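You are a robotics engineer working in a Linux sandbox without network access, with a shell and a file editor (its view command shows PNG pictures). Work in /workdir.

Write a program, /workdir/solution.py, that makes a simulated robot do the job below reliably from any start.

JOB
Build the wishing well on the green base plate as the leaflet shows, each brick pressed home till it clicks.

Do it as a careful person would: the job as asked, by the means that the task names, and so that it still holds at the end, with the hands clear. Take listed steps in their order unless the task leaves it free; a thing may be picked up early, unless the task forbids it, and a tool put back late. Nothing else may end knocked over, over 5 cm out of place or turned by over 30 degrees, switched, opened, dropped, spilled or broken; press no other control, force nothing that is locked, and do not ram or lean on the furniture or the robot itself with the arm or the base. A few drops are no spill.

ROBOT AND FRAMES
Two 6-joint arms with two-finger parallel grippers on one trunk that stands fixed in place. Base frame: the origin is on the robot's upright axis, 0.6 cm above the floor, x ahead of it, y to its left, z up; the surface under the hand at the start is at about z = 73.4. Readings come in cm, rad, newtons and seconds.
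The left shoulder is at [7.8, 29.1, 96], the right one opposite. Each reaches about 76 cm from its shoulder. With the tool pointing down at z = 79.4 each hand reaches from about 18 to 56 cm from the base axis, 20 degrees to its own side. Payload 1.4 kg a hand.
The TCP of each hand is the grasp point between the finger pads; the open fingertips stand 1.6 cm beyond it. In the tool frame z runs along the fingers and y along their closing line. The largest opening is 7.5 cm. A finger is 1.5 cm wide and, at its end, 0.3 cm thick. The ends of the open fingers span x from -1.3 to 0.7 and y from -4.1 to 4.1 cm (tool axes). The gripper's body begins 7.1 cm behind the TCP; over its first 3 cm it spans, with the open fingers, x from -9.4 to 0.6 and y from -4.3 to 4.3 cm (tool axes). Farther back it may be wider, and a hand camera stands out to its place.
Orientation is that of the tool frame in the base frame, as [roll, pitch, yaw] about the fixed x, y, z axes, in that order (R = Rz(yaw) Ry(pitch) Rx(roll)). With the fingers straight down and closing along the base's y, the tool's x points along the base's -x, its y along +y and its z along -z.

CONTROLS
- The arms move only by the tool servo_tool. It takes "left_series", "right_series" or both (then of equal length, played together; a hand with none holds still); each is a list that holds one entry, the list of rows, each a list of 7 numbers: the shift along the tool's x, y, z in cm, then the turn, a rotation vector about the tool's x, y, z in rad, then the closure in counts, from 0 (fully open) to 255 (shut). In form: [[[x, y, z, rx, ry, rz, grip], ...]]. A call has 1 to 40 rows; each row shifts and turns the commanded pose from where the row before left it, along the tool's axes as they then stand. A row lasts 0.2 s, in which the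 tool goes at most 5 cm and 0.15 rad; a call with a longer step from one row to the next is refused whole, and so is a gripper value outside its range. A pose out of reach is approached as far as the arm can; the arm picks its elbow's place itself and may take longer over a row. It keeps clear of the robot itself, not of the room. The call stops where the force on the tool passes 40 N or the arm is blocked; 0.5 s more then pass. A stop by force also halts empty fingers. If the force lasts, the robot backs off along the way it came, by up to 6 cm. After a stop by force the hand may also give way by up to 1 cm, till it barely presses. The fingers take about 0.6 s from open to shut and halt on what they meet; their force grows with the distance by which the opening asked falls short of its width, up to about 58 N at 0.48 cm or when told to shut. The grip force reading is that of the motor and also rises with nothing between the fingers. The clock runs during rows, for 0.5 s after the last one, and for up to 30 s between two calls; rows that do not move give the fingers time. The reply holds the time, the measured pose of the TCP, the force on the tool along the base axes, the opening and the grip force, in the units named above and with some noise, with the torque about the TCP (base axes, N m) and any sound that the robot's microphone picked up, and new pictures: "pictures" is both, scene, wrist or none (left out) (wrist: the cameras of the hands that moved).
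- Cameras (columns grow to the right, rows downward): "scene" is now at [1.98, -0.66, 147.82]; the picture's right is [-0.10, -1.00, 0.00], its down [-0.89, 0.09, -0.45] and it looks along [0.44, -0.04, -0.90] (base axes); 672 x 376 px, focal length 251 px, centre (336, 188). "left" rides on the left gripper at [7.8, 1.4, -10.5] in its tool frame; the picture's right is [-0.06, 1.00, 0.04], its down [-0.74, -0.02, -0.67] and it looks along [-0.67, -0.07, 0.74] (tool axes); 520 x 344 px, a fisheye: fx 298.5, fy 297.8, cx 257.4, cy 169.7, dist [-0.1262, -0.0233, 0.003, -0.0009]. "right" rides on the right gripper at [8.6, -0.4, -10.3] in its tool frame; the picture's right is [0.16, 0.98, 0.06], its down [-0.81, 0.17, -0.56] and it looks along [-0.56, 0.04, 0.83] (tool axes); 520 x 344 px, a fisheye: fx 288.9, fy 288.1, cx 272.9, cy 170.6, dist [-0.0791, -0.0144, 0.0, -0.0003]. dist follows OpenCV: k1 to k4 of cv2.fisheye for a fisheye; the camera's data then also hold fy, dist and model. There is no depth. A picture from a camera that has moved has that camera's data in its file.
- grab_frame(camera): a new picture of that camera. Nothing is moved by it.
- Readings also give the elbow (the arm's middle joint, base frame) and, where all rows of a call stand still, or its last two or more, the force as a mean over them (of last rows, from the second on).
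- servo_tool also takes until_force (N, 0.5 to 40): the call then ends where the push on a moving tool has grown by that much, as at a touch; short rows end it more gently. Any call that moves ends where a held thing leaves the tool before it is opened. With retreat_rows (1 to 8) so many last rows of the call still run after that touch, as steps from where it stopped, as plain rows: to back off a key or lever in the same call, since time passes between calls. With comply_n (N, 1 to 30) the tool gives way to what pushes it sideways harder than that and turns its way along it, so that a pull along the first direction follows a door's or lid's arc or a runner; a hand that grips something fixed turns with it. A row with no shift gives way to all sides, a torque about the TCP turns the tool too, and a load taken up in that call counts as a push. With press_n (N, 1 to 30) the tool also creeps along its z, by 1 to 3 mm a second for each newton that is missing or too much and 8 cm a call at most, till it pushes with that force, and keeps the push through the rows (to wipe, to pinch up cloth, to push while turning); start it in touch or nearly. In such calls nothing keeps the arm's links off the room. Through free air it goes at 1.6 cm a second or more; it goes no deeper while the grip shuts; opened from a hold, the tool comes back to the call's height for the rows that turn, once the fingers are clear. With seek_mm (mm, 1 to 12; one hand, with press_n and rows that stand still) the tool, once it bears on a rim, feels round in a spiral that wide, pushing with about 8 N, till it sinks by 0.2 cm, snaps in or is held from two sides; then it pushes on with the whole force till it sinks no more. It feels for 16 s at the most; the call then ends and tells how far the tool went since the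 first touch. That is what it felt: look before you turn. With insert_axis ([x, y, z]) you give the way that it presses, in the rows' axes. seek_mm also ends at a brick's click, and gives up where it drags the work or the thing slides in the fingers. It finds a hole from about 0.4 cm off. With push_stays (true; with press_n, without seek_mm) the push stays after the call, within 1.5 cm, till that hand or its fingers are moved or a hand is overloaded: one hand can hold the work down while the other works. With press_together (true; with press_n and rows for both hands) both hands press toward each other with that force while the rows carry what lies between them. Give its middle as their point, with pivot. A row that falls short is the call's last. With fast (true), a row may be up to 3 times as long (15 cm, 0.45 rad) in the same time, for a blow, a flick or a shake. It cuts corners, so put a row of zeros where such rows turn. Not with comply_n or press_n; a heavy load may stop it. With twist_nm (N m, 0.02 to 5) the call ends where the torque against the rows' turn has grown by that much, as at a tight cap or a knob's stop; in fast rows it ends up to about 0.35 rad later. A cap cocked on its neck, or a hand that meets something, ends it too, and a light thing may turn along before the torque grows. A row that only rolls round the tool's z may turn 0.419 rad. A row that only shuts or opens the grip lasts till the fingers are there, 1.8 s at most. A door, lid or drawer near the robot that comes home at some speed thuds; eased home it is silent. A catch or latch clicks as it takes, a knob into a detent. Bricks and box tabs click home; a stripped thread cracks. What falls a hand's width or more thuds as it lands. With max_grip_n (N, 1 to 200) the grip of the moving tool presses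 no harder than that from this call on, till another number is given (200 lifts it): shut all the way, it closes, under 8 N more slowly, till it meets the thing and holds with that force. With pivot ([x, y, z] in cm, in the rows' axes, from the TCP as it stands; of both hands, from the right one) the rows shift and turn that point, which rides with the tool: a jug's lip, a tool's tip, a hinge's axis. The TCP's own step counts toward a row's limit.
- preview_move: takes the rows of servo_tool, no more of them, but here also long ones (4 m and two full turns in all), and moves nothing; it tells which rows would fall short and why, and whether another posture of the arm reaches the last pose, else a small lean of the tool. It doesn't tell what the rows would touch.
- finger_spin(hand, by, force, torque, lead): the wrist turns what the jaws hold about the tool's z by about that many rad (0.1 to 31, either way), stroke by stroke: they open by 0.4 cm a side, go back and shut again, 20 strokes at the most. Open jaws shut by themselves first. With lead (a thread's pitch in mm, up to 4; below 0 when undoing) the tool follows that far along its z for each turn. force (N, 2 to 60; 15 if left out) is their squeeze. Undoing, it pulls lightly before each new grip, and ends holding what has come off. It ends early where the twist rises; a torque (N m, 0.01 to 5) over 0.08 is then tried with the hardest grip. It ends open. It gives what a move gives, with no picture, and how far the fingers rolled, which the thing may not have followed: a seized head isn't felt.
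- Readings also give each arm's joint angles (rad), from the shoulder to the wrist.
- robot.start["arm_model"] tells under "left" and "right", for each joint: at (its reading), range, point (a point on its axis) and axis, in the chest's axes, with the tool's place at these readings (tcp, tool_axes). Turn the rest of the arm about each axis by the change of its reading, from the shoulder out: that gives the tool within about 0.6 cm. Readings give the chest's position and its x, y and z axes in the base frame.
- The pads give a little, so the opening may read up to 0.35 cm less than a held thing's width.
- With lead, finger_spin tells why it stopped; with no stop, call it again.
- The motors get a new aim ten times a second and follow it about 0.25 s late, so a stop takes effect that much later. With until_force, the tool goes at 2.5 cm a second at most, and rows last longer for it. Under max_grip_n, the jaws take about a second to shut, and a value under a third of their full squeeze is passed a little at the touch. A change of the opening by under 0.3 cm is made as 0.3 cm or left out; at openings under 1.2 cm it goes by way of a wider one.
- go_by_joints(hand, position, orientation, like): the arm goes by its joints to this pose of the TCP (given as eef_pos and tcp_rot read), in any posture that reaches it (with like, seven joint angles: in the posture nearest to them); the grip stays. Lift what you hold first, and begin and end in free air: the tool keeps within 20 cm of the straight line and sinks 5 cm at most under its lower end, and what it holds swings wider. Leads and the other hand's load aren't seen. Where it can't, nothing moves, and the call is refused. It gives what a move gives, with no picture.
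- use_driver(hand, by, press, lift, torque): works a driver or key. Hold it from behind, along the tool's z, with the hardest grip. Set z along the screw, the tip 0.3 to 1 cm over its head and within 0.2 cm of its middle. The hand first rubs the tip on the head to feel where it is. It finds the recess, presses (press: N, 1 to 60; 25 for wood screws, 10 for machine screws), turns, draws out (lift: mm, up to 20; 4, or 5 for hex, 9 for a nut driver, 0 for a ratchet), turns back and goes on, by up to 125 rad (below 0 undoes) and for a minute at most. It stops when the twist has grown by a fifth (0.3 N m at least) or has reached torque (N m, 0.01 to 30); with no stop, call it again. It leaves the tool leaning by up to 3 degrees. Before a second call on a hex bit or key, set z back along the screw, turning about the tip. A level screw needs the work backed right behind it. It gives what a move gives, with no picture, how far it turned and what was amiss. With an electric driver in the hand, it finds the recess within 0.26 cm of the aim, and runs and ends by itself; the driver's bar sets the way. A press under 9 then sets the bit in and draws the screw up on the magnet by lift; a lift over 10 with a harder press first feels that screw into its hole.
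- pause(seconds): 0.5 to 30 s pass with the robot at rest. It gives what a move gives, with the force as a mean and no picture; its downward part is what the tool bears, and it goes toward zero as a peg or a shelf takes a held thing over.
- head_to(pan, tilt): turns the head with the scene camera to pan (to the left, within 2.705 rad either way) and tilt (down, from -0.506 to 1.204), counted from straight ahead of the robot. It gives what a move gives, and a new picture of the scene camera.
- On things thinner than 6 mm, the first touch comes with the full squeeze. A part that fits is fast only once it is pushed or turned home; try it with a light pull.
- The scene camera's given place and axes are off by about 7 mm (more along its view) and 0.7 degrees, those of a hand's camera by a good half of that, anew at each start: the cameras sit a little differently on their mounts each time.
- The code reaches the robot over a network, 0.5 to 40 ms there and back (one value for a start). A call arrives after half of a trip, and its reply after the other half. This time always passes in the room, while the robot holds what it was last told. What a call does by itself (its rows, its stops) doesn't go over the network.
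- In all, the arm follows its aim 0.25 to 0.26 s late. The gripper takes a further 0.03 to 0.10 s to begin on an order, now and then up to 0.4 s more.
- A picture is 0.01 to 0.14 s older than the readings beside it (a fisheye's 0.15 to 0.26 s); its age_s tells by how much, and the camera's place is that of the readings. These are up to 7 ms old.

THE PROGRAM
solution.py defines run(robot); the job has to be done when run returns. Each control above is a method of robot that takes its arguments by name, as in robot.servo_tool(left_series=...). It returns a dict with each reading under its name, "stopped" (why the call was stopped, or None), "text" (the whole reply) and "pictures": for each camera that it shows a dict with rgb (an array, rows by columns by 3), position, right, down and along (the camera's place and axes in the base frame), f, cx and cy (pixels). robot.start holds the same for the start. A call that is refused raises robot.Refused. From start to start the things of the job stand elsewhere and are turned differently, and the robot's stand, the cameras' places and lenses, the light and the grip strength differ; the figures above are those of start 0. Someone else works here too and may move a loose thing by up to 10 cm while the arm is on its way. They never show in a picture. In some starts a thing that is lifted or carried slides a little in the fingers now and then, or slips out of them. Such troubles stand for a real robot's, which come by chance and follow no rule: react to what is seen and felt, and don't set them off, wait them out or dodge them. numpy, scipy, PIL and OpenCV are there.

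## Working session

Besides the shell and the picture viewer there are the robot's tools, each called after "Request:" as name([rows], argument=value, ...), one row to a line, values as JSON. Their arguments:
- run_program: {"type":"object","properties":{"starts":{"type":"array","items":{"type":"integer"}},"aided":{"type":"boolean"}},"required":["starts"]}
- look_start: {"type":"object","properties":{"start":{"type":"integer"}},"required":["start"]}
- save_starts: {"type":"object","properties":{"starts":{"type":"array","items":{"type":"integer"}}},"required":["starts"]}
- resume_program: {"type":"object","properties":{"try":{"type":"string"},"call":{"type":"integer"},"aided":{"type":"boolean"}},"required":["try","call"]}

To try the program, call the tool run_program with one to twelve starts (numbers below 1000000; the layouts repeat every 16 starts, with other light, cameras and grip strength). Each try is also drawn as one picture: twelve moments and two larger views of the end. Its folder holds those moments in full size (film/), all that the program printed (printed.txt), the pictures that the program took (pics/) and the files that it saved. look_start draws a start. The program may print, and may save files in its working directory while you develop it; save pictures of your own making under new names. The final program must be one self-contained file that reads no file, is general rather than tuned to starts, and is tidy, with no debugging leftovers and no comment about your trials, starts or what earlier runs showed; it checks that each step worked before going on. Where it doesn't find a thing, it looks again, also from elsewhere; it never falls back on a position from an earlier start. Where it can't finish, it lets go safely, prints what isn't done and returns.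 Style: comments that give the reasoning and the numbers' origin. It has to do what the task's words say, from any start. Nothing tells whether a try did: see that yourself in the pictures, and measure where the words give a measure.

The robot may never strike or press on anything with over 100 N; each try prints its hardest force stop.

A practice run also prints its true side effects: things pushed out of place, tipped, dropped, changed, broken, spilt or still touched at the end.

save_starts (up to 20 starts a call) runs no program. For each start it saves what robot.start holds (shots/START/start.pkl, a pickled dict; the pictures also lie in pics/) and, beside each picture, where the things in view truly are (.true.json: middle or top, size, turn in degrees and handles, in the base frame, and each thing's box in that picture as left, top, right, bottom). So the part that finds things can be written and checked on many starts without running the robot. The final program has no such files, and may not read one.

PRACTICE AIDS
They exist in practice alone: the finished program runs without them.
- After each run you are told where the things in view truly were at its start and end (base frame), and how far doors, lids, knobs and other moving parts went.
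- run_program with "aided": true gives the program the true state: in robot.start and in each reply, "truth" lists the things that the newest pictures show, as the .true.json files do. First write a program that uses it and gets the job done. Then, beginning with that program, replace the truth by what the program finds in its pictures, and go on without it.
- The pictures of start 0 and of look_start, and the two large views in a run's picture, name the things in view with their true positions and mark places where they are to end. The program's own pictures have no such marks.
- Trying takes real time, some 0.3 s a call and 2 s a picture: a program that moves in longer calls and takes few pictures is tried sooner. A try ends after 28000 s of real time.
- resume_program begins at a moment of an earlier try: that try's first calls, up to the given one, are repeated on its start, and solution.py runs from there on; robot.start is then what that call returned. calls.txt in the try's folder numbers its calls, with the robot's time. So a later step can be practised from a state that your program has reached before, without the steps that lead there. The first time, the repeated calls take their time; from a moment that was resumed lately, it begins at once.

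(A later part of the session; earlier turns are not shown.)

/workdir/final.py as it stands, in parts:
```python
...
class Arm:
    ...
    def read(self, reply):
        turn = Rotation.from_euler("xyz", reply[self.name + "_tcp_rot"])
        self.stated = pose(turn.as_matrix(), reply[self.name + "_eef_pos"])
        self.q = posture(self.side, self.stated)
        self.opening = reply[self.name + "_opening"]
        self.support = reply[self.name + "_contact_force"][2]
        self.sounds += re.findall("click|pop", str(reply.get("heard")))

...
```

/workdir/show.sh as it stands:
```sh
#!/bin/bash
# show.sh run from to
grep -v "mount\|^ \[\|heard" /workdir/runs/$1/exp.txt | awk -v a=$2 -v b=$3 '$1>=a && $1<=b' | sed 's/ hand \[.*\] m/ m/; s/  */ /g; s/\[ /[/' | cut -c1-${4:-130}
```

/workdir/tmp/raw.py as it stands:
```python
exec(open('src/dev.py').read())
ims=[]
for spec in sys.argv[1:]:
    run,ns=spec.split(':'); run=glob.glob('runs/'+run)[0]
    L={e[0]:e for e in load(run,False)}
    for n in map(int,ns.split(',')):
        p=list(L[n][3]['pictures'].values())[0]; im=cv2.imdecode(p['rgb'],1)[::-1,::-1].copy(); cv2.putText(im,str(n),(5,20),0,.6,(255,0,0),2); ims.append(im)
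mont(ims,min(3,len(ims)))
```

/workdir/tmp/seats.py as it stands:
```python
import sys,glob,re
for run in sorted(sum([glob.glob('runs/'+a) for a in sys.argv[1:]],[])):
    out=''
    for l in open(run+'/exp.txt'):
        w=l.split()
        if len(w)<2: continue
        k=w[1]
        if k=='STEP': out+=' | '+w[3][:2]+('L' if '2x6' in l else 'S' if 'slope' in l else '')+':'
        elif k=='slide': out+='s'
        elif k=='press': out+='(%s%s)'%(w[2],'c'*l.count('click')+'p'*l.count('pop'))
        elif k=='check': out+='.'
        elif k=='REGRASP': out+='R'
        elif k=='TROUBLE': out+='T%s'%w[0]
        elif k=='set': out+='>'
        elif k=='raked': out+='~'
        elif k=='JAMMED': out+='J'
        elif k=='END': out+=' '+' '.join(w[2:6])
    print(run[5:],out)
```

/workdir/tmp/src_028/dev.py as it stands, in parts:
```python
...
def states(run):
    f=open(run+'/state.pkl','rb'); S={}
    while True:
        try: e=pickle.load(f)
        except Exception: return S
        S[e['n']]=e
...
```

Request:
run_program(starts=[132,136,137,138,143,142,129,133,135,131,148,130])

```text
start 132: the program ran to its end; ended at 690 s after 376 calls; force stops 0; side effects: none; picture: runs/029_start132/film.png
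truly, at the start (base frame, cm): green base plate middle [53.6, -14.9, 74.5], turned 99.0 degrees; blue two-by-two building tile middle [65.4, -23.2, 74.3], turned 12.0 degrees; grey two-by-six brick middle [66.0, -41.8, 75.1], turned -166.0 degrees; grey two-by-six brick middle [53.9, 32.2, 74.6], turned -107.0 degrees; grey two-by-two brick middle [47.3, -4.0, 75.1], turned -80.0 degrees; grey two-by-two brick middle [51.8, -44.6, 75.1], turned 112.0 degrees; white round brick middle [45.2, 18.3, 75.1], turned -57.0 degrees; white round brick middle [41.1, 32.0, 74.6], turned 35.0 degrees; pink round brick middle [60.6, -31.3, 75.1], turned -83.0 degrees; pink round brick middle [48.4, 13.4, 75.1], turned 70.0 degrees; brown two-by-six building plate middle [49.3, -32.2, 74.5], turned -73.0 degrees; purple two-by-two brick middle [64.6, -15.6, 75.1], turned -155.0 degrees; purple two-by-two sloped brick middle [57.4, -28.0, 75.1], turned 37.0 degrees; purple two-by-two sloped brick middle [59.8, 1.8, 75.1], turned -166.0 degrees; purple two-by-two sloped brick middle [46.3, 7.6, 75.1], turned -104.0 degrees; purple two-by-two sloped brick middle [63.2, 21.0, 75.1], turned 126.0 degrees
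truly, at the end (base frame, cm): green base plate middle [54.2, -14.5, 74.5], turned 98.0 degrees; blue two-by-two building tile middle [54.2, -14.5, 74.9], turned 8.0 degrees; grey two-by-six brick middle [53.8, -11.4, 75.8], turned -172.0 degrees; grey two-by-six brick middle [54.7, -17.7, 75.8], turned 8.0 degrees; grey two-by-two brick middle [51.1, -15.0, 75.8], turned 8.0 degrees; grey two-by-two brick middle [51.8, -44.6, 75.1], turned 112.0 degrees; white round brick middle [45.2, 18.3, 75.1], turned -57.0 degrees; white round brick middle [41.1, 32.0, 74.6], turned 35.0 degrees; pink round brick middle [60.6, -31.3, 75.1], turned -83.0 degrees; pink round brick middle [48.4, 13.4, 75.1], turned 70.0 degrees; brown two-by-six building plate middle [49.3, -32.2, 74.5], turned -73.0 degrees; purple two-by-two brick middle [64.6, -15.6, 75.1], turned -155.0 degrees; purple two-by-two sloped brick middle [57.4, -28.0, 75.1], turned 37.0 degrees; purple two-by-two sloped brick middle [59.8, 1.8, 75.1], turned -166.0 degrees; purple two-by-two sloped brick middle [46.3, 7.6, 75.1], turned -104.0 degrees; purple two-by-two sloped brick middle [63.2, 21.0, 75.1], turned 126.0 degrees
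Stopped, since no hand gets at the seat. Not built in: grey 2x2 brick (step 4), white round brick (step 5), white round brick (step 5), pink round brick (step 6), pink round brick (step 6), brown 2x6 plate (step 7), purple 2x2 brick (step 8), purple slope (step 8), purple slope (step 8), purple slope (step 9), purple slope (step 9), yellow round brick (step 10)

start 136: the program ran to its end; ended at 1329 s after 905 calls; force stops 0; side effects: none; picture: runs/029_start136/film.png
truly, at the start (base frame, cm): green base plate middle [38.7, 4.9, 75.7], turned 83.0 degrees; blue two-by-two building tile middle [48.2, -12.8, 75.5], turned -159.0 degrees; grey two-by-six brick middle [38.9, -29.8, 76.4], turned -20.0 degrees; grey two-by-six brick middle [47.2, 28.8, 76.4], turned 178.0 degrees; grey two-by-two brick middle [37.8, 23.5, 76.4], turned -67.0 degrees; grey two-by-two brick middle [42.8, 18.2, 76.4], turned 44.0 degrees; white round brick middle [32.1, 31.4, 76.4], turned 15.0 degrees; white round brick middle [39.8, 35.7, 76.4], turned -30.0 degrees; pink round brick middle [44.2, -23.8, 76.4], turned 162.0 degrees; pink round brick middle [50.1, 11.2, 76.4], turned 108.0 degrees; brown two-by-six building plate middle [36.2, -8.6, 75.7], turned -163.0 degrees; purple two-by-two brick middle [24.2, 36.0, 75.9], turned 138.0 degrees; purple two-by-two sloped brick middle [26.3, -19.8, 75.9], turned -16.0 degrees; purple two-by-two sloped brick middle [27.1, 0.3, 75.9], turned 156.0 degrees; purple two-by-two sloped brick middle [23.4, 28.6, 75.9], turned -32.0 degrees; purple two-by-two sloped brick middle [51.8, -2.7, 76.4], turned 168.0 degrees
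truly, at the end (base frame, cm): green base plate middle [38.1, 4.9, 75.7], turned 81.0 degrees; blue two-by-two building tile middle [38.1, 4.9, 76.2], turned -99.0 degrees; grey two-by-six brick middle [37.5, 1.8, 77.0], turned -9.0 degrees; grey two-by-six brick middle [38.6, 8.1, 77.0], turned 171.0 degrees; grey two-by-two brick middle [41.2, 4.4, 77.0], turned 171.0 degrees; grey two-by-two brick middle [34.9, 5.4, 77.0], turned -9.0 degrees; white round brick middle [34.9, 5.4, 78.9], turned -99.0 degrees; white round brick middle [41.2, 4.4, 78.9], turned -99.0 degrees; pink round brick middle [41.2, 4.4, 80.8], turned 171.0 degrees; pink round brick middle [34.9, 5.4, 80.9], turned 81.0 degrees; brown two-by-six building plate middle [38.1, 4.9, 82.1], turned 171.0 degrees; purple two-by-two brick middle [38.1, 4.9, 83.4], turned 81.0 degrees; purple two-by-two sloped brick middle [41.2, 4.4, 83.4], turned -9.0 degrees; purple two-by-two sloped brick middle [39.6, 4.6, 85.3], turned -9.0 degrees; purple two-by-two sloped brick middle [36.5, 5.1, 85.4], turned 171.0 degrees; purple two-by-two sloped brick middle [34.9, 5.4, 83.4], turned 171.0 degrees
The wishing well is built.

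start 137: the program ran to its end; ended at 1564 s after 831 calls; force stops 0; side effects: none; picture: runs/029_start137/film.png
truly, at the start (base frame, cm): green base plate middle [41.8, -11.8, 75.5], turned -79.0 degrees; blue two-by-two building tile middle [53.6, -21.5, 75.3], turned -54.0 degrees; grey two-by-six brick middle [47.7, -38.8, 76.1], turned -72.0 degrees; grey two-by-six brick middle [55.9, 15.7, 76.1], turned 41.0 degrees; grey two-by-two brick middle [53.1, -0.4, 76.1], turned -16.0 degrees; grey two-by-two brick middle [52.7, -29.9, 76.1], turned -179.0 degrees; white round brick middle [32.1, 27.0, 75.6], turned 177.0 degrees; white round brick middle [57.6, 30.5, 75.6], turned 156.0 degrees; pink round brick middle [45.2, -22.9, 76.1], turned 17.0 degrees; pink round brick middle [53.8, -6.8, 76.1], turned 173.0 degrees; brown two-by-six building plate middle [34.7, -26.8, 75.5], turned -109.0 degrees; purple two-by-two brick middle [33.6, -40.9, 76.1], turned -73.0 degrees; purple two-by-two sloped brick middle [39.7, 20.7, 76.1], turned 129.0 degrees; purple two-by-two sloped brick middle [30.9, 5.5, 75.6], turned -129.0 degrees; purple two-by-two sloped brick middle [46.4, 23.9, 76.1], turned 168.0 degrees; purple two-by-two sloped brick middle [30.5, 15.4, 75.6], turned 102.0 degrees
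truly, at the end (base frame, cm): green base plate middle [40.5, -11.0, 75.5], turned -80.0 degrees; blue two-by-two building tile middle [40.5, -11.0, 75.9], turned -80.0 degrees; grey two-by-six brick middle [37.4, -11.5, 76.8], turned 100.0 degrees; grey two-by-six brick middle [43.7, -10.4, 76.8], turned -80.0 degrees; grey two-by-two brick middle [40.0, -7.8, 76.8], turned -80.0 degrees; white round brick middle [40.0, -7.8, 78.7], turned -170.0 degrees; pink round brick middle [40.0, -7.8, 80.6], turned -170.0 degrees; brown two-by-six building plate middle [40.5, -11.0, 81.9], turned -80.0 degrees; purple two-by-two brick middle [40.5, -11.0, 83.2], turned 100.0 degrees; purple two-by-two sloped brick middle [40.0, -12.7, 85.5], turned 118.0 degrees; purple two-by-two sloped brick middle [41.0, -14.1, 83.2], turned -80.0 degrees; purple two-by-two sloped brick middle [46.2, 24.3, 76.1], turned 166.0 degrees; purple two-by-two sloped brick middle [39.9, -7.8, 83.2], turned 100.0 degrees; yellow round brick middle [40.3, 12.9, 76.1], turned 120.0 degrees
Stopped, since the purple slope is not where it was. Not built in: purple slope (step 9), purple slope (step 9), yellow round brick (step 10)

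start 138: the program ran to its end; ended at 1626 s after 1056 calls; force stops 0; side effects: none; picture: runs/029_start138/film.png
truly, at the start (base frame, cm): green base plate middle [45.9, 2.4, 74.3], turned -116.0 degrees; blue two-by-two building tile middle [48.8, -13.5, 74.1], turned -102.0 degrees; grey two-by-six brick middle [53.1, -27.7, 74.9], turned 160.0 degrees; grey two-by-six brick middle [53.5, 34.0, 74.9], turned 16.0 degrees; grey two-by-two brick middle [53.0, 13.2, 74.9], turned -6.0 degrees; grey two-by-two brick middle [47.2, 27.0, 74.9], turned -179.0 degrees; white round brick middle [31.5, 40.7, 74.4], turned 130.0 degrees; white round brick middle [30.3, 33.9, 74.4], turned 90.0 degrees; pink round brick middle [57.8, 14.0, 74.9], turned 33.0 degrees; pink round brick middle [49.1, -20.9, 74.9], turned 165.0 degrees; brown two-by-six building plate middle [41.3, -10.8, 74.3], turned -11.0 degrees; purple two-by-two brick middle [30.2, 21.1, 74.4], turned -66.0 degrees; purple two-by-two sloped brick middle [54.3, -13.7, 74.9], turned 109.0 degrees; purple two-by-two sloped brick middle [38.3, 12.4, 74.9], turned -153.0 degrees; purple two-by-two sloped brick middle [37.3, -29.7, 74.9], turned -14.0 degrees; purple two-by-two sloped brick middle [38.1, 44.7, 74.4], turned 151.0 degrees
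truly, at the end (base frame, cm): green base plate middle [43.8, 3.1, 74.3], turned -112.0 degrees; blue two-by-two building tile middle [43.8, 3.1, 74.7], turned -22.0 degrees; grey two-by-six brick middle [42.7, 0.1, 75.6], turned 158.0 degrees; grey two-by-six brick middle [45.0, 6.1, 75.6], turned -22.0 degrees; grey two-by-two brick middle [46.8, 1.9, 75.6], turned -22.0 degrees; grey two-by-two brick middle [40.9, 4.3, 75.6], turned 68.0 degrees; white round brick middle [40.9, 4.3, 77.5], turned -22.0 degrees; white round brick middle [46.8, 1.9, 77.5], turned -22.0 degrees; pink round brick middle [46.8, 1.9, 79.4], turned -22.0 degrees; pink round brick middle [40.9, 4.3, 79.4], turned 158.0 degrees; brown two-by-six building plate middle [43.8, 3.1, 80.7], turned -22.0 degrees; purple two-by-two brick middle [43.8, 3.1, 82.0], turned -22.0 degrees; purple two-by-two sloped brick middle [46.8, 1.9, 82.0], turned -22.0 degrees; purple two-by-two sloped brick middle [42.3, 3.7, 83.9], turned 158.0 degrees; purple two-by-two sloped brick middle [45.3, 2.5, 83.9], turned -22.0 degrees; purple two-by-two sloped brick middle [40.9, 4.3, 82.0], turned 158.0 degrees
The wishing well is built.

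start 143: the program ran to its end; ended at 1283 s after 887 calls; force stops 0; side effects: none; picture: runs/029_start143/film.png
truly, at the start (base frame, cm): green base plate middle [39.7, 3.2, 74.3], turned 104.0 degrees; blue two-by-two building tile middle [41.6, -9.4, 74.1], turned 107.0 degrees; grey two-by-six brick middle [39.7, -25.9, 75.0], turned -77.0 degrees; grey two-by-six brick middle [48.6, 29.0, 75.0], turned 136.0 degrees; grey two-by-two brick middle [31.3, 37.8, 75.0], turned -180.0 degrees; grey two-by-two brick middle [55.9, -19.1, 75.0], turned 40.0 degrees; white round brick middle [37.5, 49.6, 74.5], turned -94.0 degrees; white round brick middle [42.2, 35.6, 75.0], turned 103.0 degrees; pink round brick middle [35.8, 15.0, 75.0], turned 129.0 degrees; pink round brick middle [47.5, 21.7, 75.0], turned -132.0 degrees; brown two-by-six building plate middle [36.8, -11.8, 74.3], turned -90.0 degrees; purple two-by-two brick middle [53.2, 11.5, 75.0], turned -30.0 degrees; purple two-by-two sloped brick middle [49.5, -13.8, 75.0], turned -52.0 degrees; purple two-by-two sloped brick middle [53.0, -1.2, 75.0], turned 162.0 degrees; purple two-by-two sloped brick middle [24.6, 33.4, 74.5], turned -25.0 degrees; purple two-by-two sloped brick middle [26.7, 45.5, 74.5], turned 79.0 degrees
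truly, at the end (base frame, cm): green base plate middle [39.6, 3.4, 74.3], turned 106.0 degrees; blue two-by-two building tile middle [39.6, 3.4, 74.7], turned 106.0 degrees; grey two-by-six brick middle [40.5, 0.3, 75.6], turned 16.0 degrees; grey two-by-six brick middle [38.7, 6.4, 75.6], turned -164.0 degrees; grey two-by-two brick middle [42.7, 4.3, 75.6], turned 16.0 degrees; grey two-by-two brick middle [36.6, 2.4, 75.6], turned 106.0 degrees; white round brick middle [42.7, 4.3, 77.5], turned -164.0 degrees; white round brick middle [36.6, 2.5, 77.5], turned 16.0 degrees; brown two-by-six building plate middle [39.6, 3.4, 80.7], turned -163.0 degrees; purple two-by-two brick middle [39.6, 3.4, 82.0], turned 17.0 degrees; purple two-by-two sloped brick middle [36.6, 2.5, 82.0], turned -163.0 degrees; purple two-by-two sloped brick middle [38.1, 2.9, 83.9], turned -164.0 degrees; purple two-by-two sloped brick middle [41.2, 3.8, 83.9], turned 17.0 degrees; purple two-by-two sloped brick middle [42.7, 4.3, 82.0], turned 17.0 degrees; yellow round brick middle [39.6, 3.4, 85.9], turned -73.0 degrees
The wishing well is built.

start 142: the program ran to its end; ended at 1807 s after 1236 calls; force stops 0; side effects: none; picture: runs/029_start142/film.png
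truly, at the start (base frame, cm): green base plate middle [51.7, -16.7, 74.3], turned 81.0 degrees; blue two-by-two building tile middle [66.0, -34.1, 74.1], turned 0.0 degrees; grey two-by-six brick middle [61.0, -47.4, 74.9], turned 92.0 degrees; grey two-by-six brick middle [50.9, 9.7, 74.9], turned -143.0 degrees; grey two-by-two brick middle [63.1, 1.3, 74.9], turned -152.0 degrees; grey two-by-two brick middle [49.7, -5.6, 74.9], turned 151.0 degrees; white round brick middle [39.5, 12.0, 74.4], turned 106.0 degrees; white round brick middle [61.6, 25.4, 74.4], turned 100.0 degrees; pink round brick middle [67.8, -7.6, 74.9], turned -141.0 degrees; pink round brick middle [68.5, 8.0, 74.9], turned -178.0 degrees; brown two-by-six building plate middle [47.9, -30.9, 74.3], turned -101.0 degrees; purple two-by-two brick middle [48.9, 14.5, 74.9], turned 108.0 degrees; purple two-by-two sloped brick middle [39.1, -40.1, 74.4], turned 115.0 degrees; purple two-by-two sloped brick middle [51.6, -50.9, 74.9], turned -165.0 degrees; purple two-by-two sloped brick middle [64.1, -25.5, 74.9], turned -145.0 degrees; purple two-by-two sloped brick middle [50.7, 24.3, 74.4], turned 127.0 degrees
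truly, at the end (base frame, cm): green base plate middle [51.5, -17.3, 74.3], turned 83.0 degrees; grey two-by-six brick middle [51.9, -14.2, 75.6], turned 173.0 degrees; grey two-by-six brick middle [51.2, -20.5, 75.6], turned 173.0 degrees; grey two-by-two brick middle [48.4, -16.9, 75.5], turned 173.0 degrees; white round brick middle [54.7, -17.7, 77.5], turned 83.0 degrees; white round brick middle [48.4, -16.9, 77.5], turned 173.0 degrees; pink round brick middle [54.7, -17.7, 79.4], turned -97.0 degrees; purple two-by-two sloped brick middle [48.4, -17.0, 81.9], turned 173.0 degrees; purple two-by-two sloped brick middle [50.0, -17.1, 83.9], turned 173.0 degrees; yellow round brick middle [51.5, -17.3, 85.8], turned -97.0 degrees
The wishing well is built.

start 129: the program ran to its end; ended at 1475 s after 1015 calls; force stops 0; side effects: none; picture: runs/029_start129/film.png
truly, at the start (base frame, cm): green base plate middle [49.9, -16.6, 75.6], turned 161.0 degrees; blue two-by-two building tile middle [52.4, -28.1, 75.3], turned -99.0 degrees; grey two-by-six brick middle [41.8, -46.5, 76.2], turned -71.0 degrees; grey two-by-six brick middle [58.8, 14.8, 76.2], turned -34.0 degrees; grey two-by-two brick middle [50.3, -4.2, 76.2], turned 159.0 degrees; grey two-by-two brick middle [48.2, -47.4, 76.2], turned -70.0 degrees; white round brick middle [48.9, 11.0, 76.2], turned 11.0 degrees; white round brick middle [42.0, 12.2, 76.2], turned -61.0 degrees; pink round brick middle [59.4, -0.2, 76.2], turned 122.0 degrees; pink round brick middle [58.8, -25.2, 76.2], turned 133.0 degrees; brown two-by-six building plate middle [39.6, -30.9, 75.6], turned -74.0 degrees; purple two-by-two brick middle [51.3, 18.9, 76.2], turned -53.0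 degrees; purple two-by-two sloped brick middle [30.0, -29.0, 75.7], turned -54.0 degrees; purple two-by-two sloped brick middle [33.1, -4.8, 75.7], turned -151.0 degrees; purple two-by-two sloped brick middle [51.4, 26.9, 75.7], turned 68.0 degrees; purple two-by-two sloped brick middle [34.3, 25.9, 75.7], turned -153.0 degrees
truly, at the end (base frame, cm): green base plate middle [50.2, -17.0, 75.6], turned 159.0 degrees; grey two-by-six brick middle [49.1, -20.0, 76.9], turned -21.0 degrees; grey two-by-six brick middle [51.4, -14.0, 76.9], turned -21.0 degrees; grey two-by-two brick middle [47.2, -15.8, 76.8], turned -21.0 degrees; white round brick middle [47.2, -15.8, 78.8], turned -21.0 degrees; purple two-by-two sloped brick middle [47.2, -15.8, 83.2], turned 159.0 degrees; purple two-by-two sloped brick middle [51.7, -17.5, 85.2], turned -21.0 degrees; purple two-by-two sloped brick middle [48.7, -16.4, 85.2], turned 159.0 degrees; yellow round brick middle [50.2, -17.0, 87.1], turned 69.0 degrees
The wishing well is built.

start 133: the program ran to its end; ended at 1478 s after 976 calls; force stops 0; side effects: none; picture: runs/029_start133/film.png
truly, at the start (base frame, cm): green base plate middle [48.7, -16.4, 74.3], turned 100.0 degrees; blue two-by-two building tile middle [47.0, -27.5, 74.1], turned -110.0 degrees; grey two-by-six brick middle [40.6, -45.2, 75.0], turned 98.0 degrees; grey two-by-six brick middle [61.9, 6.9, 75.0], turned 94.0 degrees; grey two-by-two brick middle [58.4, -4.1, 75.0], turned 158.0 degrees; grey two-by-two brick middle [48.8, -50.8, 75.0], turned 180.0 degrees; white round brick middle [39.5, 28.7, 74.5], turned 25.0 degrees; white round brick middle [60.1, -22.2, 75.0], turned 170.0 degrees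; pink round brick middle [49.6, -40.1, 75.0], turned 38.0 degrees; pink round brick middle [58.6, 19.6, 75.0], turned -156.0 degrees; brown two-by-six building plate middle [41.0, -32.9, 74.3], turned -90.0 degrees; purple two-by-two brick middle [35.2, 13.3, 74.5], turned -73.0 degrees; purple two-by-two sloped brick middle [51.3, -0.3, 75.0], turned 25.0 degrees; purple two-by-two sloped brick middle [33.2, 3.2, 74.5], turned -165.0 degrees; purple two-by-two sloped brick middle [48.5, 17.6, 75.0], turned 76.0 degrees; purple two-by-two sloped brick middle [46.4, 10.9, 75.0], turned 12.0 degrees
truly, at the end (base frame, cm): green base plate middle [49.1, -16.7, 74.3], turned 104.0 degrees; blue two-by-two building tile middle [49.1, -16.7, 74.8], turned -76.0 degrees; grey two-by-six brick middle [49.9, -19.8, 75.6], turned -166.0 degrees; grey two-by-six brick middle [48.4, -13.6, 75.6], turned 14.0 degrees; grey two-by-two brick middle [52.2, -15.9, 75.6], turned -166.0 degrees; grey two-by-two brick middle [46.0, -17.4, 75.6], turned 14.0 degrees; white round brick middle [46.0, -17.4, 77.5], turned 14.0 degrees; pink round brick middle [46.0, -17.4, 79.5], turned 104.0 degrees; brown two-by-six building plate middle [49.1, -16.7, 80.7], turned 14.0 degrees; purple two-by-two sloped brick middle [52.2, -15.9, 82.0], turned 14.0 degrees; purple two-by-two sloped brick middle [46.0, -17.4, 82.0], turned -166.0 degrees; purple two-by-two sloped brick middle [47.6, -17.1, 83.9], turned -166.0 degrees; purple two-by-two sloped brick middle [50.7, -16.3, 83.9], turned 14.0 degrees; yellow round brick middle [49.1, -16.7, 85.9], turned -166.0 degrees
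The wishing well is built.

start 135: the program ran to its end; ended at 1660 s after 1103 calls; force stops 0; side effects: none; picture: runs/029_start135/film.png
truly, at the start (base frame, cm): green base plate middle [47.0, -15.1, 75.3], turned 22.0 degrees; blue two-by-two building tile middle [52.9, -29.3, 75.0], turned 84.0 degrees; grey two-by-six brick middle [37.2, -46.6, 75.9], turned 90.0 degrees; grey two-by-six brick middle [56.3, 25.7, 75.4], turned -1.0 degrees; grey two-by-two brick middle [44.4, 18.9, 75.9], turned 104.0 degrees; grey two-by-two brick middle [31.3, -42.1, 75.4], turned 13.0 degrees; white round brick middle [53.5, -42.1, 75.9], turned 14.0 degrees; white round brick middle [42.6, 9.0, 75.9], turned -51.0 degrees; pink round brick middle [61.4, 15.5, 75.9], turned 167.0 degrees; pink round brick middle [42.3, 0.4, 75.9], turned 111.0 degrees; brown two-by-six building plate middle [38.5, -32.0, 75.3], turned -84.0 degrees; purple two-by-two brick middle [43.1, 28.5, 75.4], turned -39.0 degrees; purple two-by-two sloped brick middle [50.8, -0.1, 75.9], turned -18.0 degrees; purple two-by-two sloped brick middle [63.3, 3.2, 75.9], turned -69.0 degrees; purple two-by-two sloped brick middle [44.3, -30.2, 75.9], turned 55.0 degrees; purple two-by-two sloped brick middle [36.9, 20.6, 75.4], turned -28.0 degrees
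truly, at the end (base frame, cm): green base plate middle [47.0, -15.5, 75.3], turned 19.0 degrees; grey two-by-six brick middle [45.9, -12.5, 76.5], turned -161.0 degrees; grey two-by-six brick middle [48.0, -18.5, 76.6], turned -161.0 degrees; grey two-by-two brick middle [50.0, -14.5, 76.5], turned -161.0 degrees; grey two-by-two brick middle [43.9, -16.5, 76.5], turned -71.0 degrees; white round brick middle [50.0, -14.5, 78.5], turned 109.0 degrees; white round brick middle [43.9, -16.5, 78.5], turned 19.0 degrees; pink round brick middle [50.0, -14.5, 80.4], turned 109.0 degrees; pink round brick middle [43.9, -16.6, 80.4], turned 109.0 degrees; brown two-by-six building plate middle [47.0, -15.5, 81.7], turned 19.0 degrees; purple two-by-two brick middle [47.0, -15.5, 82.9], turned -71.0 degrees; purple two-by-two sloped brick middle [48.5, -15.0, 84.9], turned 19.0 degrees; purple two-by-two sloped brick middle [45.5, -16.1, 84.9], turned -161.0 degrees; purple two-by-two sloped brick middle [50.0, -14.5, 82.9], turned 19.0 degrees; purple two-by-two sloped brick middle [43.9, -16.6, 82.9], turned -161.0 degrees; yellow round brick middle [47.0, -15.6, 86.8], turned -161.0 degrees
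The wishing well is built.

start 131: the program ran to its end; ended at 1652 s after 1020 calls; force stops 0; side effects: none; picture: runs/029_start131/film.png
truly, at the start (base frame, cm): green base plate middle [33.0, -20.2, 75.4], turned -1.0 degrees; blue two-by-two building tile middle [41.4, -30.9, 75.2], turned 47.0 degrees; grey two-by-six brick middle [28.2, -46.9, 76.0], turned 70.0 degrees; grey two-by-six brick middle [43.1, 11.4, 76.0], turned -106.0 degrees; grey two-by-two brick middle [36.8, 9.8, 76.0], turned 115.0 degrees; grey two-by-two brick middle [44.3, -16.1, 76.0], turned -99.0 degrees; white round brick middle [52.1, 19.9, 75.5], turned -37.0 degrees; white round brick middle [41.0, -39.3, 76.0], turned 156.0 degrees; pink round brick middle [47.2, -33.5, 76.0], turned -35.0 degrees; pink round brick middle [51.5, 5.9, 76.0], turned 46.0 degrees; brown two-by-six building plate middle [28.1, -33.6, 75.4], turned -91.0 degrees; purple two-by-two brick middle [37.9, 0.4, 76.0], turned -9.0 degrees; purple two-by-two sloped brick middle [34.3, -46.7, 76.0], turned 2.0 degrees; purple two-by-two sloped brick middle [31.5, -5.6, 76.0], turned -133.0 degrees; purple two-by-two sloped brick middle [24.3, 16.7, 75.5], turned -158.0 degrees; purple two-by-two sloped brick middle [41.6, 22.0, 75.5], turned -92.0 degrees
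truly, at the end (base frame, cm): green base plate middle [32.4, -21.4, 75.4], turned -2.0 degrees; blue two-by-two building tile middle [32.4, -21.4, 75.8], turned 88.0 degrees; grey two-by-six brick middle [29.2, -21.3, 76.7], turned -92.0 degrees; grey two-by-six brick middle [35.6, -21.5, 76.7], turned -92.0 degrees; grey two-by-two brick middle [32.5, -18.2, 76.6], turned 88.0 degrees; grey two-by-two brick middle [32.3, -24.6, 76.6], turned -92.0 degrees; white round brick middle [32.5, -18.2, 78.6], turned -92.0 degrees; white round brick middle [32.3, -24.6, 78.6], turned 178.0 degrees; pink round brick middle [32.5, -18.2, 80.5], turned -2.0 degrees; pink round brick middle [32.3, -24.6, 80.5], turned -2.0 degrees; brown two-by-six building plate middle [32.4, -21.4, 81.8], turned 88.0 degrees; purple two-by-two brick middle [32.4, -21.4, 83.1], turned -2.0 degrees; purple two-by-two sloped brick middle [32.5, -18.2, 83.1], turned 88.0 degrees; purple two-by-two sloped brick middle [32.3, -24.6, 83.0], turned -92.0 degrees; purple two-by-two sloped brick middle [32.4, -19.8, 85.0], turned 88.0 degrees; purple two-by-two sloped brick middle [32.3, -23.0, 85.0], turned -92.0 degrees
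The wishing well is built.

start 148: the program ran to its end; ended at 1985 s after 1122 calls; force stops 1, the hardest at 44 N; side effects: none; picture: runs/029_start148/film.png
truly, at the start (base frame, cm): green base plate middle [53.6, -14.9, 74.5], turned 99.0 degrees; blue two-by-two building tile middle [65.4, -23.2, 74.3], turned 12.0 degrees; grey two-by-six brick middle [66.0, -41.8, 75.1], turned -166.0 degrees; grey two-by-six brick middle [53.9, 32.2, 74.6], turned -107.0 degrees; grey two-by-two brick middle [47.3, -4.0, 75.1], turned -80.0 degrees; grey two-by-two brick middle [51.8, -44.6, 75.1], turned 112.0 degrees; white round brick middle [45.2, 18.3, 75.1], turned -57.0 degrees; white round brick middle [41.1, 32.0, 74.6], turned 35.0 degrees; pink round brick middle [60.6, -31.3, 75.1], turned -83.0 degrees; pink round brick middle [48.4, 13.4, 75.1], turned 70.0 degrees; brown two-by-six building plate middle [49.3, -32.2, 74.5], turned -73.0 degrees; purple two-by-two brick middle [64.6, -15.6, 75.1], turned -155.0 degrees; purple two-by-two sloped brick middle [57.4, -28.0, 75.1], turned 37.0 degrees; purple two-by-two sloped brick middle [59.8, 1.8, 75.1], turned -166.0 degrees; purple two-by-two sloped brick middle [46.3, 7.6, 75.1], turned -104.0 degrees; purple two-by-two sloped brick middle [63.2, 21.0, 75.1], turned 126.0 degrees
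truly, at the end (base frame, cm): green base plate middle [52.4, -15.6, 74.5], turned 98.0 degrees; blue two-by-two building tile middle [52.4, -15.6, 74.9], turned 8.0 degrees; grey two-by-six brick middle [51.9, -12.4, 75.8], turned -172.0 degrees; grey two-by-six brick middle [52.8, -18.8, 75.8], turned 8.0 degrees; grey two-by-two brick middle [49.2, -16.0, 75.8], turned 8.0 degrees; grey two-by-two brick middle [55.5, -15.1, 75.8], turned -172.0 degrees; white round brick middle [49.2, -16.0, 77.7], turned 8.0 degrees; white round brick middle [55.5, -15.1, 77.7], turned 8.0 degrees; pink round brick middle [55.5, -15.1, 79.6], turned -82.0 degrees; purple two-by-two sloped brick middle [50.8, -15.8, 84.1], turned -172.0 degrees; purple two-by-two sloped brick middle [49.2, -16.0, 82.2], turned -172.0 degrees; yellow round brick middle [52.4, -15.6, 86.0], turned 8.0 degrees
The wishing well is built.

start 130: the program ran to its end; ended at 1787 s after 1014 calls; force stops 0; side effects: none; picture: runs/029_start130/film.png
truly, at the start (base frame, cm): green base plate middle [45.6, -13.9, 74.4], turned 96.0 degrees; blue two-by-two building tile middle [58.5, -26.1, 74.2], turned -7.0 degrees; grey two-by-six brick middle [43.1, -48.4, 75.0], turned 13.0 degrees; grey two-by-six brick middle [32.5, 26.8, 74.5], turned 25.0 degrees; grey two-by-two brick middle [53.2, -34.7, 75.0], turned -34.0 degrees; grey two-by-two brick middle [30.7, -40.8, 74.5], turned 155.0 degrees; white round brick middle [45.6, 15.7, 75.0], turned 158.0 degrees; white round brick middle [30.3, 7.0, 74.5], turned 143.0 degrees; pink round brick middle [55.4, -2.4, 75.0], turned -137.0 degrees; pink round brick middle [56.2, 8.1, 75.0], turned 129.0 degrees; brown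 two-by-six building plate middle [37.2, -31.1, 74.4], turned 77.0 degrees; purple two-by-two brick middle [42.9, 7.3, 75.0], turned -55.0 degrees; purple two-by-two sloped brick middle [44.9, -29.8, 75.0], turned -86.0 degrees; purple two-by-two sloped brick middle [46.2, 0.2, 75.0], turned -46.0 degrees; purple two-by-two sloped brick middle [51.7, 20.6, 75.0], turned -31.0 degrees; purple two-by-two sloped brick middle [29.7, 19.6, 74.5], turned -153.0 degrees
truly, at the end (base frame, cm): green base plate middle [45.5, -13.3, 74.4], turned 93.0 degrees; grey two-by-six brick middle [45.7, -16.5, 75.7], turned 3.0 degrees; grey two-by-six brick middle [45.3, -10.1, 75.7], turned -177.0 degrees; grey two-by-two brick middle [42.3, -13.5, 75.7], turned 93.0 degrees; white round brick middle [42.3, -13.5, 77.6], turned 93.0 degrees; purple two-by-two sloped brick middle [42.3, -13.4, 82.1], turned -177.0 degrees; purple two-by-two sloped brick middle [47.1, -13.2, 84.0], turned 3.0 degrees; purple two-by-two sloped brick middle [43.9, -13.4, 84.0], turned -177.0 degrees; yellow round brick middle [45.5, -13.3, 85.9], turned 93.0 degrees
The wishing well is built.
```

```bash
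cd /workdir; python tmp/seats.py '029_*'; for r in runs/029_*; do echo -n "${r#runs/029_start} $(grep 'heard:' $r/exp.txt | grep -o click | wc -l)-$(grep 'heard:' $r/exp.txt | grep -o pop | wc -l)  "; done; echo; grep "TROUBLE\|relocate\| ! " runs/029_start*/exp.txt | grep -v heard | cut -c15-170; sh show.sh 028_start85 1060 1110
```

```text
029_start129  | bl:s.(25c). | grL:T85 | grL:s(23).(36).(36).(36).(25c). | grL:> | grL:s(23).(36).(36).(36).(25c). | gr:ss(23).(13). | gr:s(23).(13c). | wh:s(23).(13c). | wh:s(23).(25c). | pi:s(16c). | pi:> | pi:s(16c). | brL:s(23).(13c). | pu:> | pu:s(16c). | puS:s(23).(13c). | puS:s(23).(13c). | puS:> | puS:s(23).(36).(25c). | puS:> | puS:ss(23). | ye:s(23).(13). sim 1475 s cpu
029_start130  | bl:s.(25c). | grL:s(23).(36).(36).(25c). | grL:> | grL:T187 | grL:ss(23).(36).(36).(36).(25c). | gr:s(23).(13). | gr:sss(16c). | wh:s(23).(13c). | wh:T468 | wh:s(16c). | pi:s(23).(13). | pi:s(23).(25c). | brL:> | brL:s(23c). | pu:s(16c).(13). | puS:ss(23).(13). | puS:s(23).(13c). | puS:> | puS:s(16c). | puS:> | puS:s(23).(13c). | ye:s(16c). sim 1787 s cpu
029_start131  | bl:s.(25c). | grL:s(23).(36).(36).(36).(36).(13). | grL:s(23).(36).(36).(36c). | gr:s(23).(13c). | gr:s(23).(13c). | wh:s(23).(25c). | wh:sT430.(13). | pi:s(23).(25c). | pi:s(23).(13). | brL:ss(23).(25c). | pu:s(23).(13). | puS:s(16c). | puS:s(23).(13c). | puS:> | puS:s(23).(13c). | puS:> | puS:s(23).(25cp). | ye:T928 | ye:T940 | ye:T949 | ye:> | ye:s(23c). sim 1652 s cpu
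029_start132  | bl:> | bl:ss.(25c). | grL:> | grL:s(23).(36).(36).(36).(36).(25c). | grL:T237 | grL:ss(23).(36).(36).(25c). | gr:ss(16c).T370T371T372T373T374 sim 690 s cpu
029_start133  | bl:sss.(25c). | grL:s(23).(36).(36).(36).(25c). | grL:~ | grL:> | grL:s(23).(36).(36).(25c). | gr:s(23).(13c). | gr:> | gr:s(23).(25c). | wh:s(16c). | wh:> | wh:s(16c). | pi:s(16c). | pi:> | pi:s(16c). | brL:~ | brL:s(23c). | pu:s(16c). | puS:s(23).(25c). | puS:s(16c). | puS:s(16c). | puS:> | puS:s(23).(25c). | ye:> | ye:s(16c). sim 1478 s cpu
029_start135  | bl:s.(25c). | grL:s(23).(36).(36).(36).(25c). | grL:> | grL:ss(23).(36).(36).(25c). | gr:ss(16c). | gr:> | gr:ssss(23).(13c). | wh:s(16c). | wh:s(23).(13c). | pi:s(23).(13). | pi:> | pi:s(16cc). | brL:~ | brL:s(23).(36).(25c). | pu:> | pu:s(16c). | puS:sss(23).(13). | puS:> | puS:ssssss(23).(13c). | puS:s(23).(25c). | puS:~ | puS:> | puS:s(23).(25c). | ye:s(16c). sim 1660 s cpu
029_start136  | bl:s.(13c). | grL:s(23).(36).(36).(36). | grL:s(23).(36).(36).(25c). | gr:T239 | gr:s(16c). | gr:s(23c). | wh:s(23).(36).(36).(13c). | wh:s(23).(25c). | pi:s(16c). | pi:s(16c). | brL:s(23c). | pu:T549 | pu:s(16c). | puS:s(23).(13c). | puS:> | puS:ssss(23).(13c). | puS:> | puS:ss(23).(13c). | puS:s(23).(13c). | ye:s(16c). sim 1329 s cpu
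029_start137  | bl:ss.(25c). | grL:ss(23).(36).(36).(36).(25c). | grL:s(23).(36)T229.(36).(36).(25c). | gr:s(16c). | gr:ss(23).(13c). | wh:s(23).(13c). | wh:s(16c). | pi:s(16c). | pi:s(23).(25c). | brL:s(23).(25c). | pu:s(23). | puS:s(23).(25c). | puS:s(23).(13c). | puS:ss(23).RT798 | puS:T808 | puS:T813 | puS:T818 | puS:T823 | puS:T828 sim 1564 s cpu
029_start138  | bl:ss.(25c). | grL:s(23).(36).(36).(36).(36).(36).(36c). | grL:s(23).(36).(36).(36).(25c). | gr:ss(23).(13c). | gr:T346 | gr:> | gr:ss(23).(13). | wh:s(23). | wh:s(16c). | pi:s(16c). | pi:s(23).(13c). | brL:s(23).(13c). | pu:s(16c). | puS:s(23).(13c). | puS:sssssssssssT825> | puS:s(16c). | puS:s(23).(36).(36).Rs(16c). | puS:ss(23).(25c). | ye:s(16c). sim 1626 s cpu
029_start142  | bl:> | bl:s.(25c). | grL:> | grL:s(23).(36).(36).(36).(25c). | grL:> | grL:ss(23).(36).(36).(36).(25c). | gr:ss(23).(13c). | gr:~ | gr:sss(23).(25c). | wh:s(23).(13c). | wh:T538 | wh:~ | wh:> | wh:s(16c). | pi:~ | pi:> | pi:s(16c). | pi:~ | pi:s(16c). | brL:s(23c). | pu:> | pu:s(23).(13c). | puS:ss(23).(25c). | puS:> | puS:s(23c). | puS:> | puS:ss(23).(13c). | puS:> | puS:s(23).(36c).(36). | ye:> | ye:s(16c). sim 1807 s cpu
029_start143  | bl:s.(25c). | grL:s(23).(36).(36).(36).(25c). | grL:s(23).(36).(36).(36).(25c). | gr:s(16c). | gr:s(23).(36c). | wh:s(23c).(25c). | wh:s(23).(25c). | pi:s(16c). | pi:s(23c). | brL:s(23c). | pu:s(23c). | puS:s(23).(13ccp). | puS:s(23).(13c). | puS:> | puS:s(23).(13c). | puS:> | puS:ss(23).(13c). | ye:s(23c). sim 1283 s cpu
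029_start148  | bl:s.(25c). | grL:> | grL:s(23).T153. | grL:> | grL:s(23).(36).(36).(36).(25c). | gr:s(16c). | gr:s(16c). | wh:> | wh:s(16c). | wh:> | wh:s(16c). | pi:s(16c). | pi:> | pi:s(16c). | brL:~ | brL:s(23).(36).(25c). | pu:> | pu:s(23c). | puS:s(23).(13c). | puS:> | puS:s(23).(13c). | puS:> | puS:ss(23).(25c). | puS:~ | puS:> | puS:s(23).(25c). | ye:s(16c). sim 1985 s cpu
129 17-1  130 18-2  131 18-2  132 4-0  133 16-0  135 17-1  136 16-0  137 13-0  138 17-1  142 16-1  143 18-2  148 16-0  
129/exp.txt: 85 TROUBLE the grey 2x6 brick is not where it was
130/exp.txt:187 TROUBLE the grey 2x6 brick is not where it was
130/exp.txt:468 TROUBLE the white round brick is not where it was
131/exp.txt:430       !  left hand out of reach, approached as far as the arm can: row 2 (row 2: the arm would meet the robot's body; short by 0.3 cm and 0.
131/exp.txt:430 TROUBLE the left arm stopped (out of reach)
131/exp.txt:928       !  left hand out of reach, approached as far as the arm can: row 1 (row 1: the arm would meet the robot's body; short by 0.4 cm and 0.
131/exp.txt:928 TROUBLE the left arm stopped (out of reach)
131/exp.txt:940       !  right hand out of reach, approached as far as the arm can: row 1 (row 1: the arm would meet the robot's body; short by 0.4 cm and 0
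131/exp.txt:940 TROUBLE the right arm stopped (out of reach)
131/exp.txt:949       !  right hand out of reach, approached as far as the arm can: row 2 (row 2: the arm would meet the robot's body; short by 0.5 cm and 0
131/exp.txt:949 TROUBLE the right arm stopped (out of reach)
132/exp.txt:237 TROUBLE the grey 2x6 brick is not where it was
132/exp.txt:370 TROUBLE no hand gets at the seat
132/exp.txt:371 TROUBLE no hand gets at the seat
132/exp.txt:372 TROUBLE no hand gets at the seat
132/exp.txt:373 TROUBLE no hand gets at the seat
132/exp.txt:374 TROUBLE no hand gets at the seat
136/exp.txt:239 TROUBLE the grey 2x2 brick is not where it was
136/exp.txt:549       !  left hand out of reach, approached as far as the arm can: row 1 (row 1: the arm would meet the robot's body; short by 0.5 cm and 0.
136/exp.txt:549 TROUBLE the left arm stopped (out of reach)
137/exp.txt:229 TROUBLE the base plate is not where it was
137/exp.txt:232    relocate 0.90 [-1.06  1.63 -0.07]
137/exp.txt:798 TROUBLE the purple slope has slipped from the fingers
137/exp.txt:808 TROUBLE the purple slope is not where it was
137/exp.txt:813 TROUBLE the purple slope is not where it was
137/exp.txt:818 TROUBLE the purple slope is not where it was
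137/exp.txt:823 TROUBLE the purple slope is not where it was
137/exp.txt:828 TROUBLE the purple slope is not where it was
138/exp.txt:346 TROUBLE the grey 2x2 brick has moved
138/exp.txt:825 TROUBLE the purple slope does not find its studs
142/exp.txt:538 TROUBLE the white round brick has moved
148/exp.txt:153 TROUBLE the right arm stopped (stopped in row 6 (right hand): the force on the tool passed its limit at 44 N (the readings are from after th
1060 miss [1.0 1.1 19.5| 0.2 -0.4 -0.1] m0.47
1062 miss [1.1 -0.5 12.7| 0.1 -0.1 -0.0] m0.45
1068 miss [0.7 -0.1 2.7|-0.1 0.0 0.1] m0.44
1068 rests [0.1 -0.1 3.3]
1072 slide 0 1.7 [-1.6 2.2 0.1]
1074 miss [0.5 -0.1 2.9|-0.4 0.5 0.6] m0.47
1074 rests [0.1 -0.1 3.3]
1077 press 23 [] [-1.2 -1.9 -5.2]
1083 check [-0.0 -0.1 0.0|-0.6 1.5 -0.3] rawz -0.4 m0.65 ['pop']
1092 press 36 ['click'] [-5. -2. -9.9]
1096 check [-0.0 -0.1 0.0|-0.2 -0.4 -0.1] rawz -0.6 m0.69 ['pop', 'click']
1105 press 36 [] [-4.5 -1.8 -9.3]
1109 check [0.2 -0.3 0.0|-0.6 -0.8 -0.3] rawz -0.4 m0.68 ['pop', 'click']
1110 END sim 1571 s cpu 211 s real 2970 s
```

```bash
cd /workdir && sh show.sh 029_start137 745 835 170; python - <<'EOF'
exec(open('/workdir/src/dev.py').read())
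print([n for n in states('/workdir/runs/029_start137') if n>760])
EOF
for s in "129 84 92" "130 184 196" "132 232 246" "148 135 165"; do set -- $s; sh show.sh 029_start$1 $2 $3 170; echo; done
```

```text
748 hover [('purple slope', 0.68, 1, array([-0.7, -0.4, -0.8])), ('purple slope', 0.75, 1, array([6.3, 2.5, -0.9])), ('yellow round brick', 0.6, 0, array([ 0.1, -9.1, -0.
748 grasp left 25 0 cost 1.2 seat
750 refine [-0.3 0.0 0.1| 0.3 -0.7 -0.7] 0.70
755 down 0.28 F 1.5 False
756 refine [0.1 0.6 0.6|-0.0 -0.4 0.1] 0.58
759 shut [-0.1 -0.0 -0.6| 0.0 0.0 -0.0] 3.06
761 load [-0.7 0.1 0.2|-0.1 -0.5 -0.0] m0.63
763 miss [-2.7 0.1 23.5|-0.7 -0.8 -0.3] m0.59
765 miss [-1.1 2.9 5.8| 0.1 -0.9 0.1] m0.66
768 miss [-0.9 2.3 4.6| 0.1 -0.2 -0.6] m0.64
768 rests [-1.5 2.3 4.2]
771 slide 0 1.2 [2.5 -3.5 -0.1]
773 miss [-1.1 1.4 4.1|-0.3 -0.0 -0.2] m0.62
773 rests [-1. 1.4 4.2]
777 slide 0 1.7 [3.3 -3.9 -0.7]
779 miss [0.7 -0.3 3.5|-0.1 -0.8 0.0] m0.64
779 rests [-0.1 -0.3 3. ]
782 press 23 [] [-4.4 2.6 -6. ]
788 check [-3.0 -3.2 0.4|-0.8 0.6 -0.1] rawz 0.4 m0.28 []
788 REGRASP
798 TROUBLE the purple slope has slipped from the fingers
804 sweep [40. -10. 75.] 2 []
806 sweep [40. -11. 75.] 3 [(array([ 40., -13., 85.]), 0.51, 0)]
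806 STEP 9 purple slope t=1272 cost 0.9 [39.88 -12.96 85.29]
808 hover []
808 TROUBLE the purple slope is not where it was
811 sweep [40. -13. 75.] 3 [(array([ 40., -13., 86.]), 0.52, 1)]
811 STEP 9 purple slope t=1331 cost 0.7 [39.77 -12.94 85.54]
813 hover []
813 TROUBLE the purple slope is not where it was
816 sweep [40. -13. 75.] 3 [(array([ 40., -13., 85.]), 0.64, 1)]
816 STEP 9 purple slope t=1389 cost 0.8 [39.87 -12.85 85.36]
818 hover []
818 TROUBLE the purple slope is not where it was
821 sweep [40. -13. 75.] 3 [(array([ 40., -13., 85.]), 0.58, 0)]
821 STEP 9 purple slope t=1449 cost 0.8 [39.85 -12.91 85.37]
823 hover []
823 TROUBLE the purple slope is not where it was
826 sweep [40. -13. 75.] 3 [(array([ 40., -13., 86.]), 0.51, 1)]
826 STEP 9 purple slope t=1504 cost 0.7 [39.79 -12.94 85.55]
828 hover []
828 TROUBLE the purple slope is not where it was
831 END sim 1564 s cpu 495 s real 3199 s
[761, 763, 765, 768, 773, 779, 788, 798, 804, 806, 808, 811, 813, 816, 818, 821, 823, 826, 828]
 85 hover [('grey 2x6 brick', 0.45, 1, array([1.4, 3.4, 0.4]))]
 85 TROUBLE the grey 2x6 brick is not where it was
 86 STEP 3 grey 2x6 brick t=242 cost 1.4 [41.19 -43.66 76.16]
 88 hover [('grey 2x6 brick', 0.69, 1, array([-0.4, 1.7, -0.1]))]
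 88 grasp right 10 0 cost 1.4 seat
 90 refine [-0.9 1.2 0.2| 0.6 0.2 -0.2] 0.68

187 hover [('purple slope', 0.75, 1, array([-8.5, 4.7, 0.2])), ('grey 2x2 brick', 0.49, 0, array([-0. , -2.9, 0.6]))]
187 TROUBLE the grey 2x6 brick is not where it was
192 sweep [39. 15. 74.] 14 [(array([38., 15., 75.]), 0.57, 0)]
192 STEP 3 grey 2x6 brick t=412 cost 2.3 [38.15 15.16 74.73]
196 hover [('purple slope', 0.78, 1, array([-8.1, 4.4, 0. ])), ('grey 2x6 brick', 0.51, 1, array([0.6, 0.1, 0.5]))]
196 grasp right 25 0 cost 2.3 seat

235 check [-0.1 -0.3 0.3|-0.6 0.0 -0.0] rawz 0.6 m0.68 ['click']
235 STEP 3 grey 2x6 brick t=462 cost 9.7 [65.22 -43.64 74.81]
237 hover [('grey 2x2 brick', 0.6, 0, array([-3. , -1.4, 0.1]))]
237 TROUBLE the grey 2x6 brick is not where it was
240 sweep [65. -44. 74.] 14 [(array([ 59., -46., 75.]), 0.74, 0)]
240 STEP 3 grey 2x6 brick t=474 cost 2.2 [59.18 -45.68 74.89]
242 hover [('grey 2x6 brick', 0.7, 0, array([-0.1, -0.2, -0. ]))]
242 grasp right 20 0 cost 2.2 seat
244 refine [1.1 2.1 0.0|-0.3 -0.0 0.2] 0.73

136 slide 0 1.7 [-1. 7.7 -0.7]
138 miss [0.1 -0.2 3.7| 0.6 0.1 -0.1] m0.66
138 rests [-0.1 -0.2 3.9]
141 press 23 [] [-0.8 -2.3 -5.3]
147 check [-0.1 -0.4 3.3| 0.4 0.4 -0.1] rawz 3.7 m0.73 []
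153 TROUBLE the right arm stopped (stopped in row 6 (right hand): the force on the tool passed its limit at 44 N (the readings are from after the stop); the commanded pos
156 well sure 1.02 jump 2.0
156 check [-0.1 -0.4 0.0|-0.7 0.1 -0.1] rawz 0.7 m0.72 ['click']
156 STEP 3 grey 2x6 brick t=365 cost 10.0 [65.22 -43.27 74.91]
158 hover [('grey 2x6 brick', 0.67, 1, array([-0. , -0.4, 0.1]))]
158 grasp right 30 -12 cost 9.7 [59.05 -43.18 74.04]
160 refine [0.4 0.7 -0.4|-0.1 0.0 0.1] 0.67
162 down 0.93 F 2.2 False
163 refine [-0.2 -0.1 -0.0|-0.1 -0.1 -0.0] 0.63
```

```bash
cd /workdir && python tmp/raw.py 029_start137:765,779,788,798,806,808 029_start130:187,192,196
```

```text
(no output)
```

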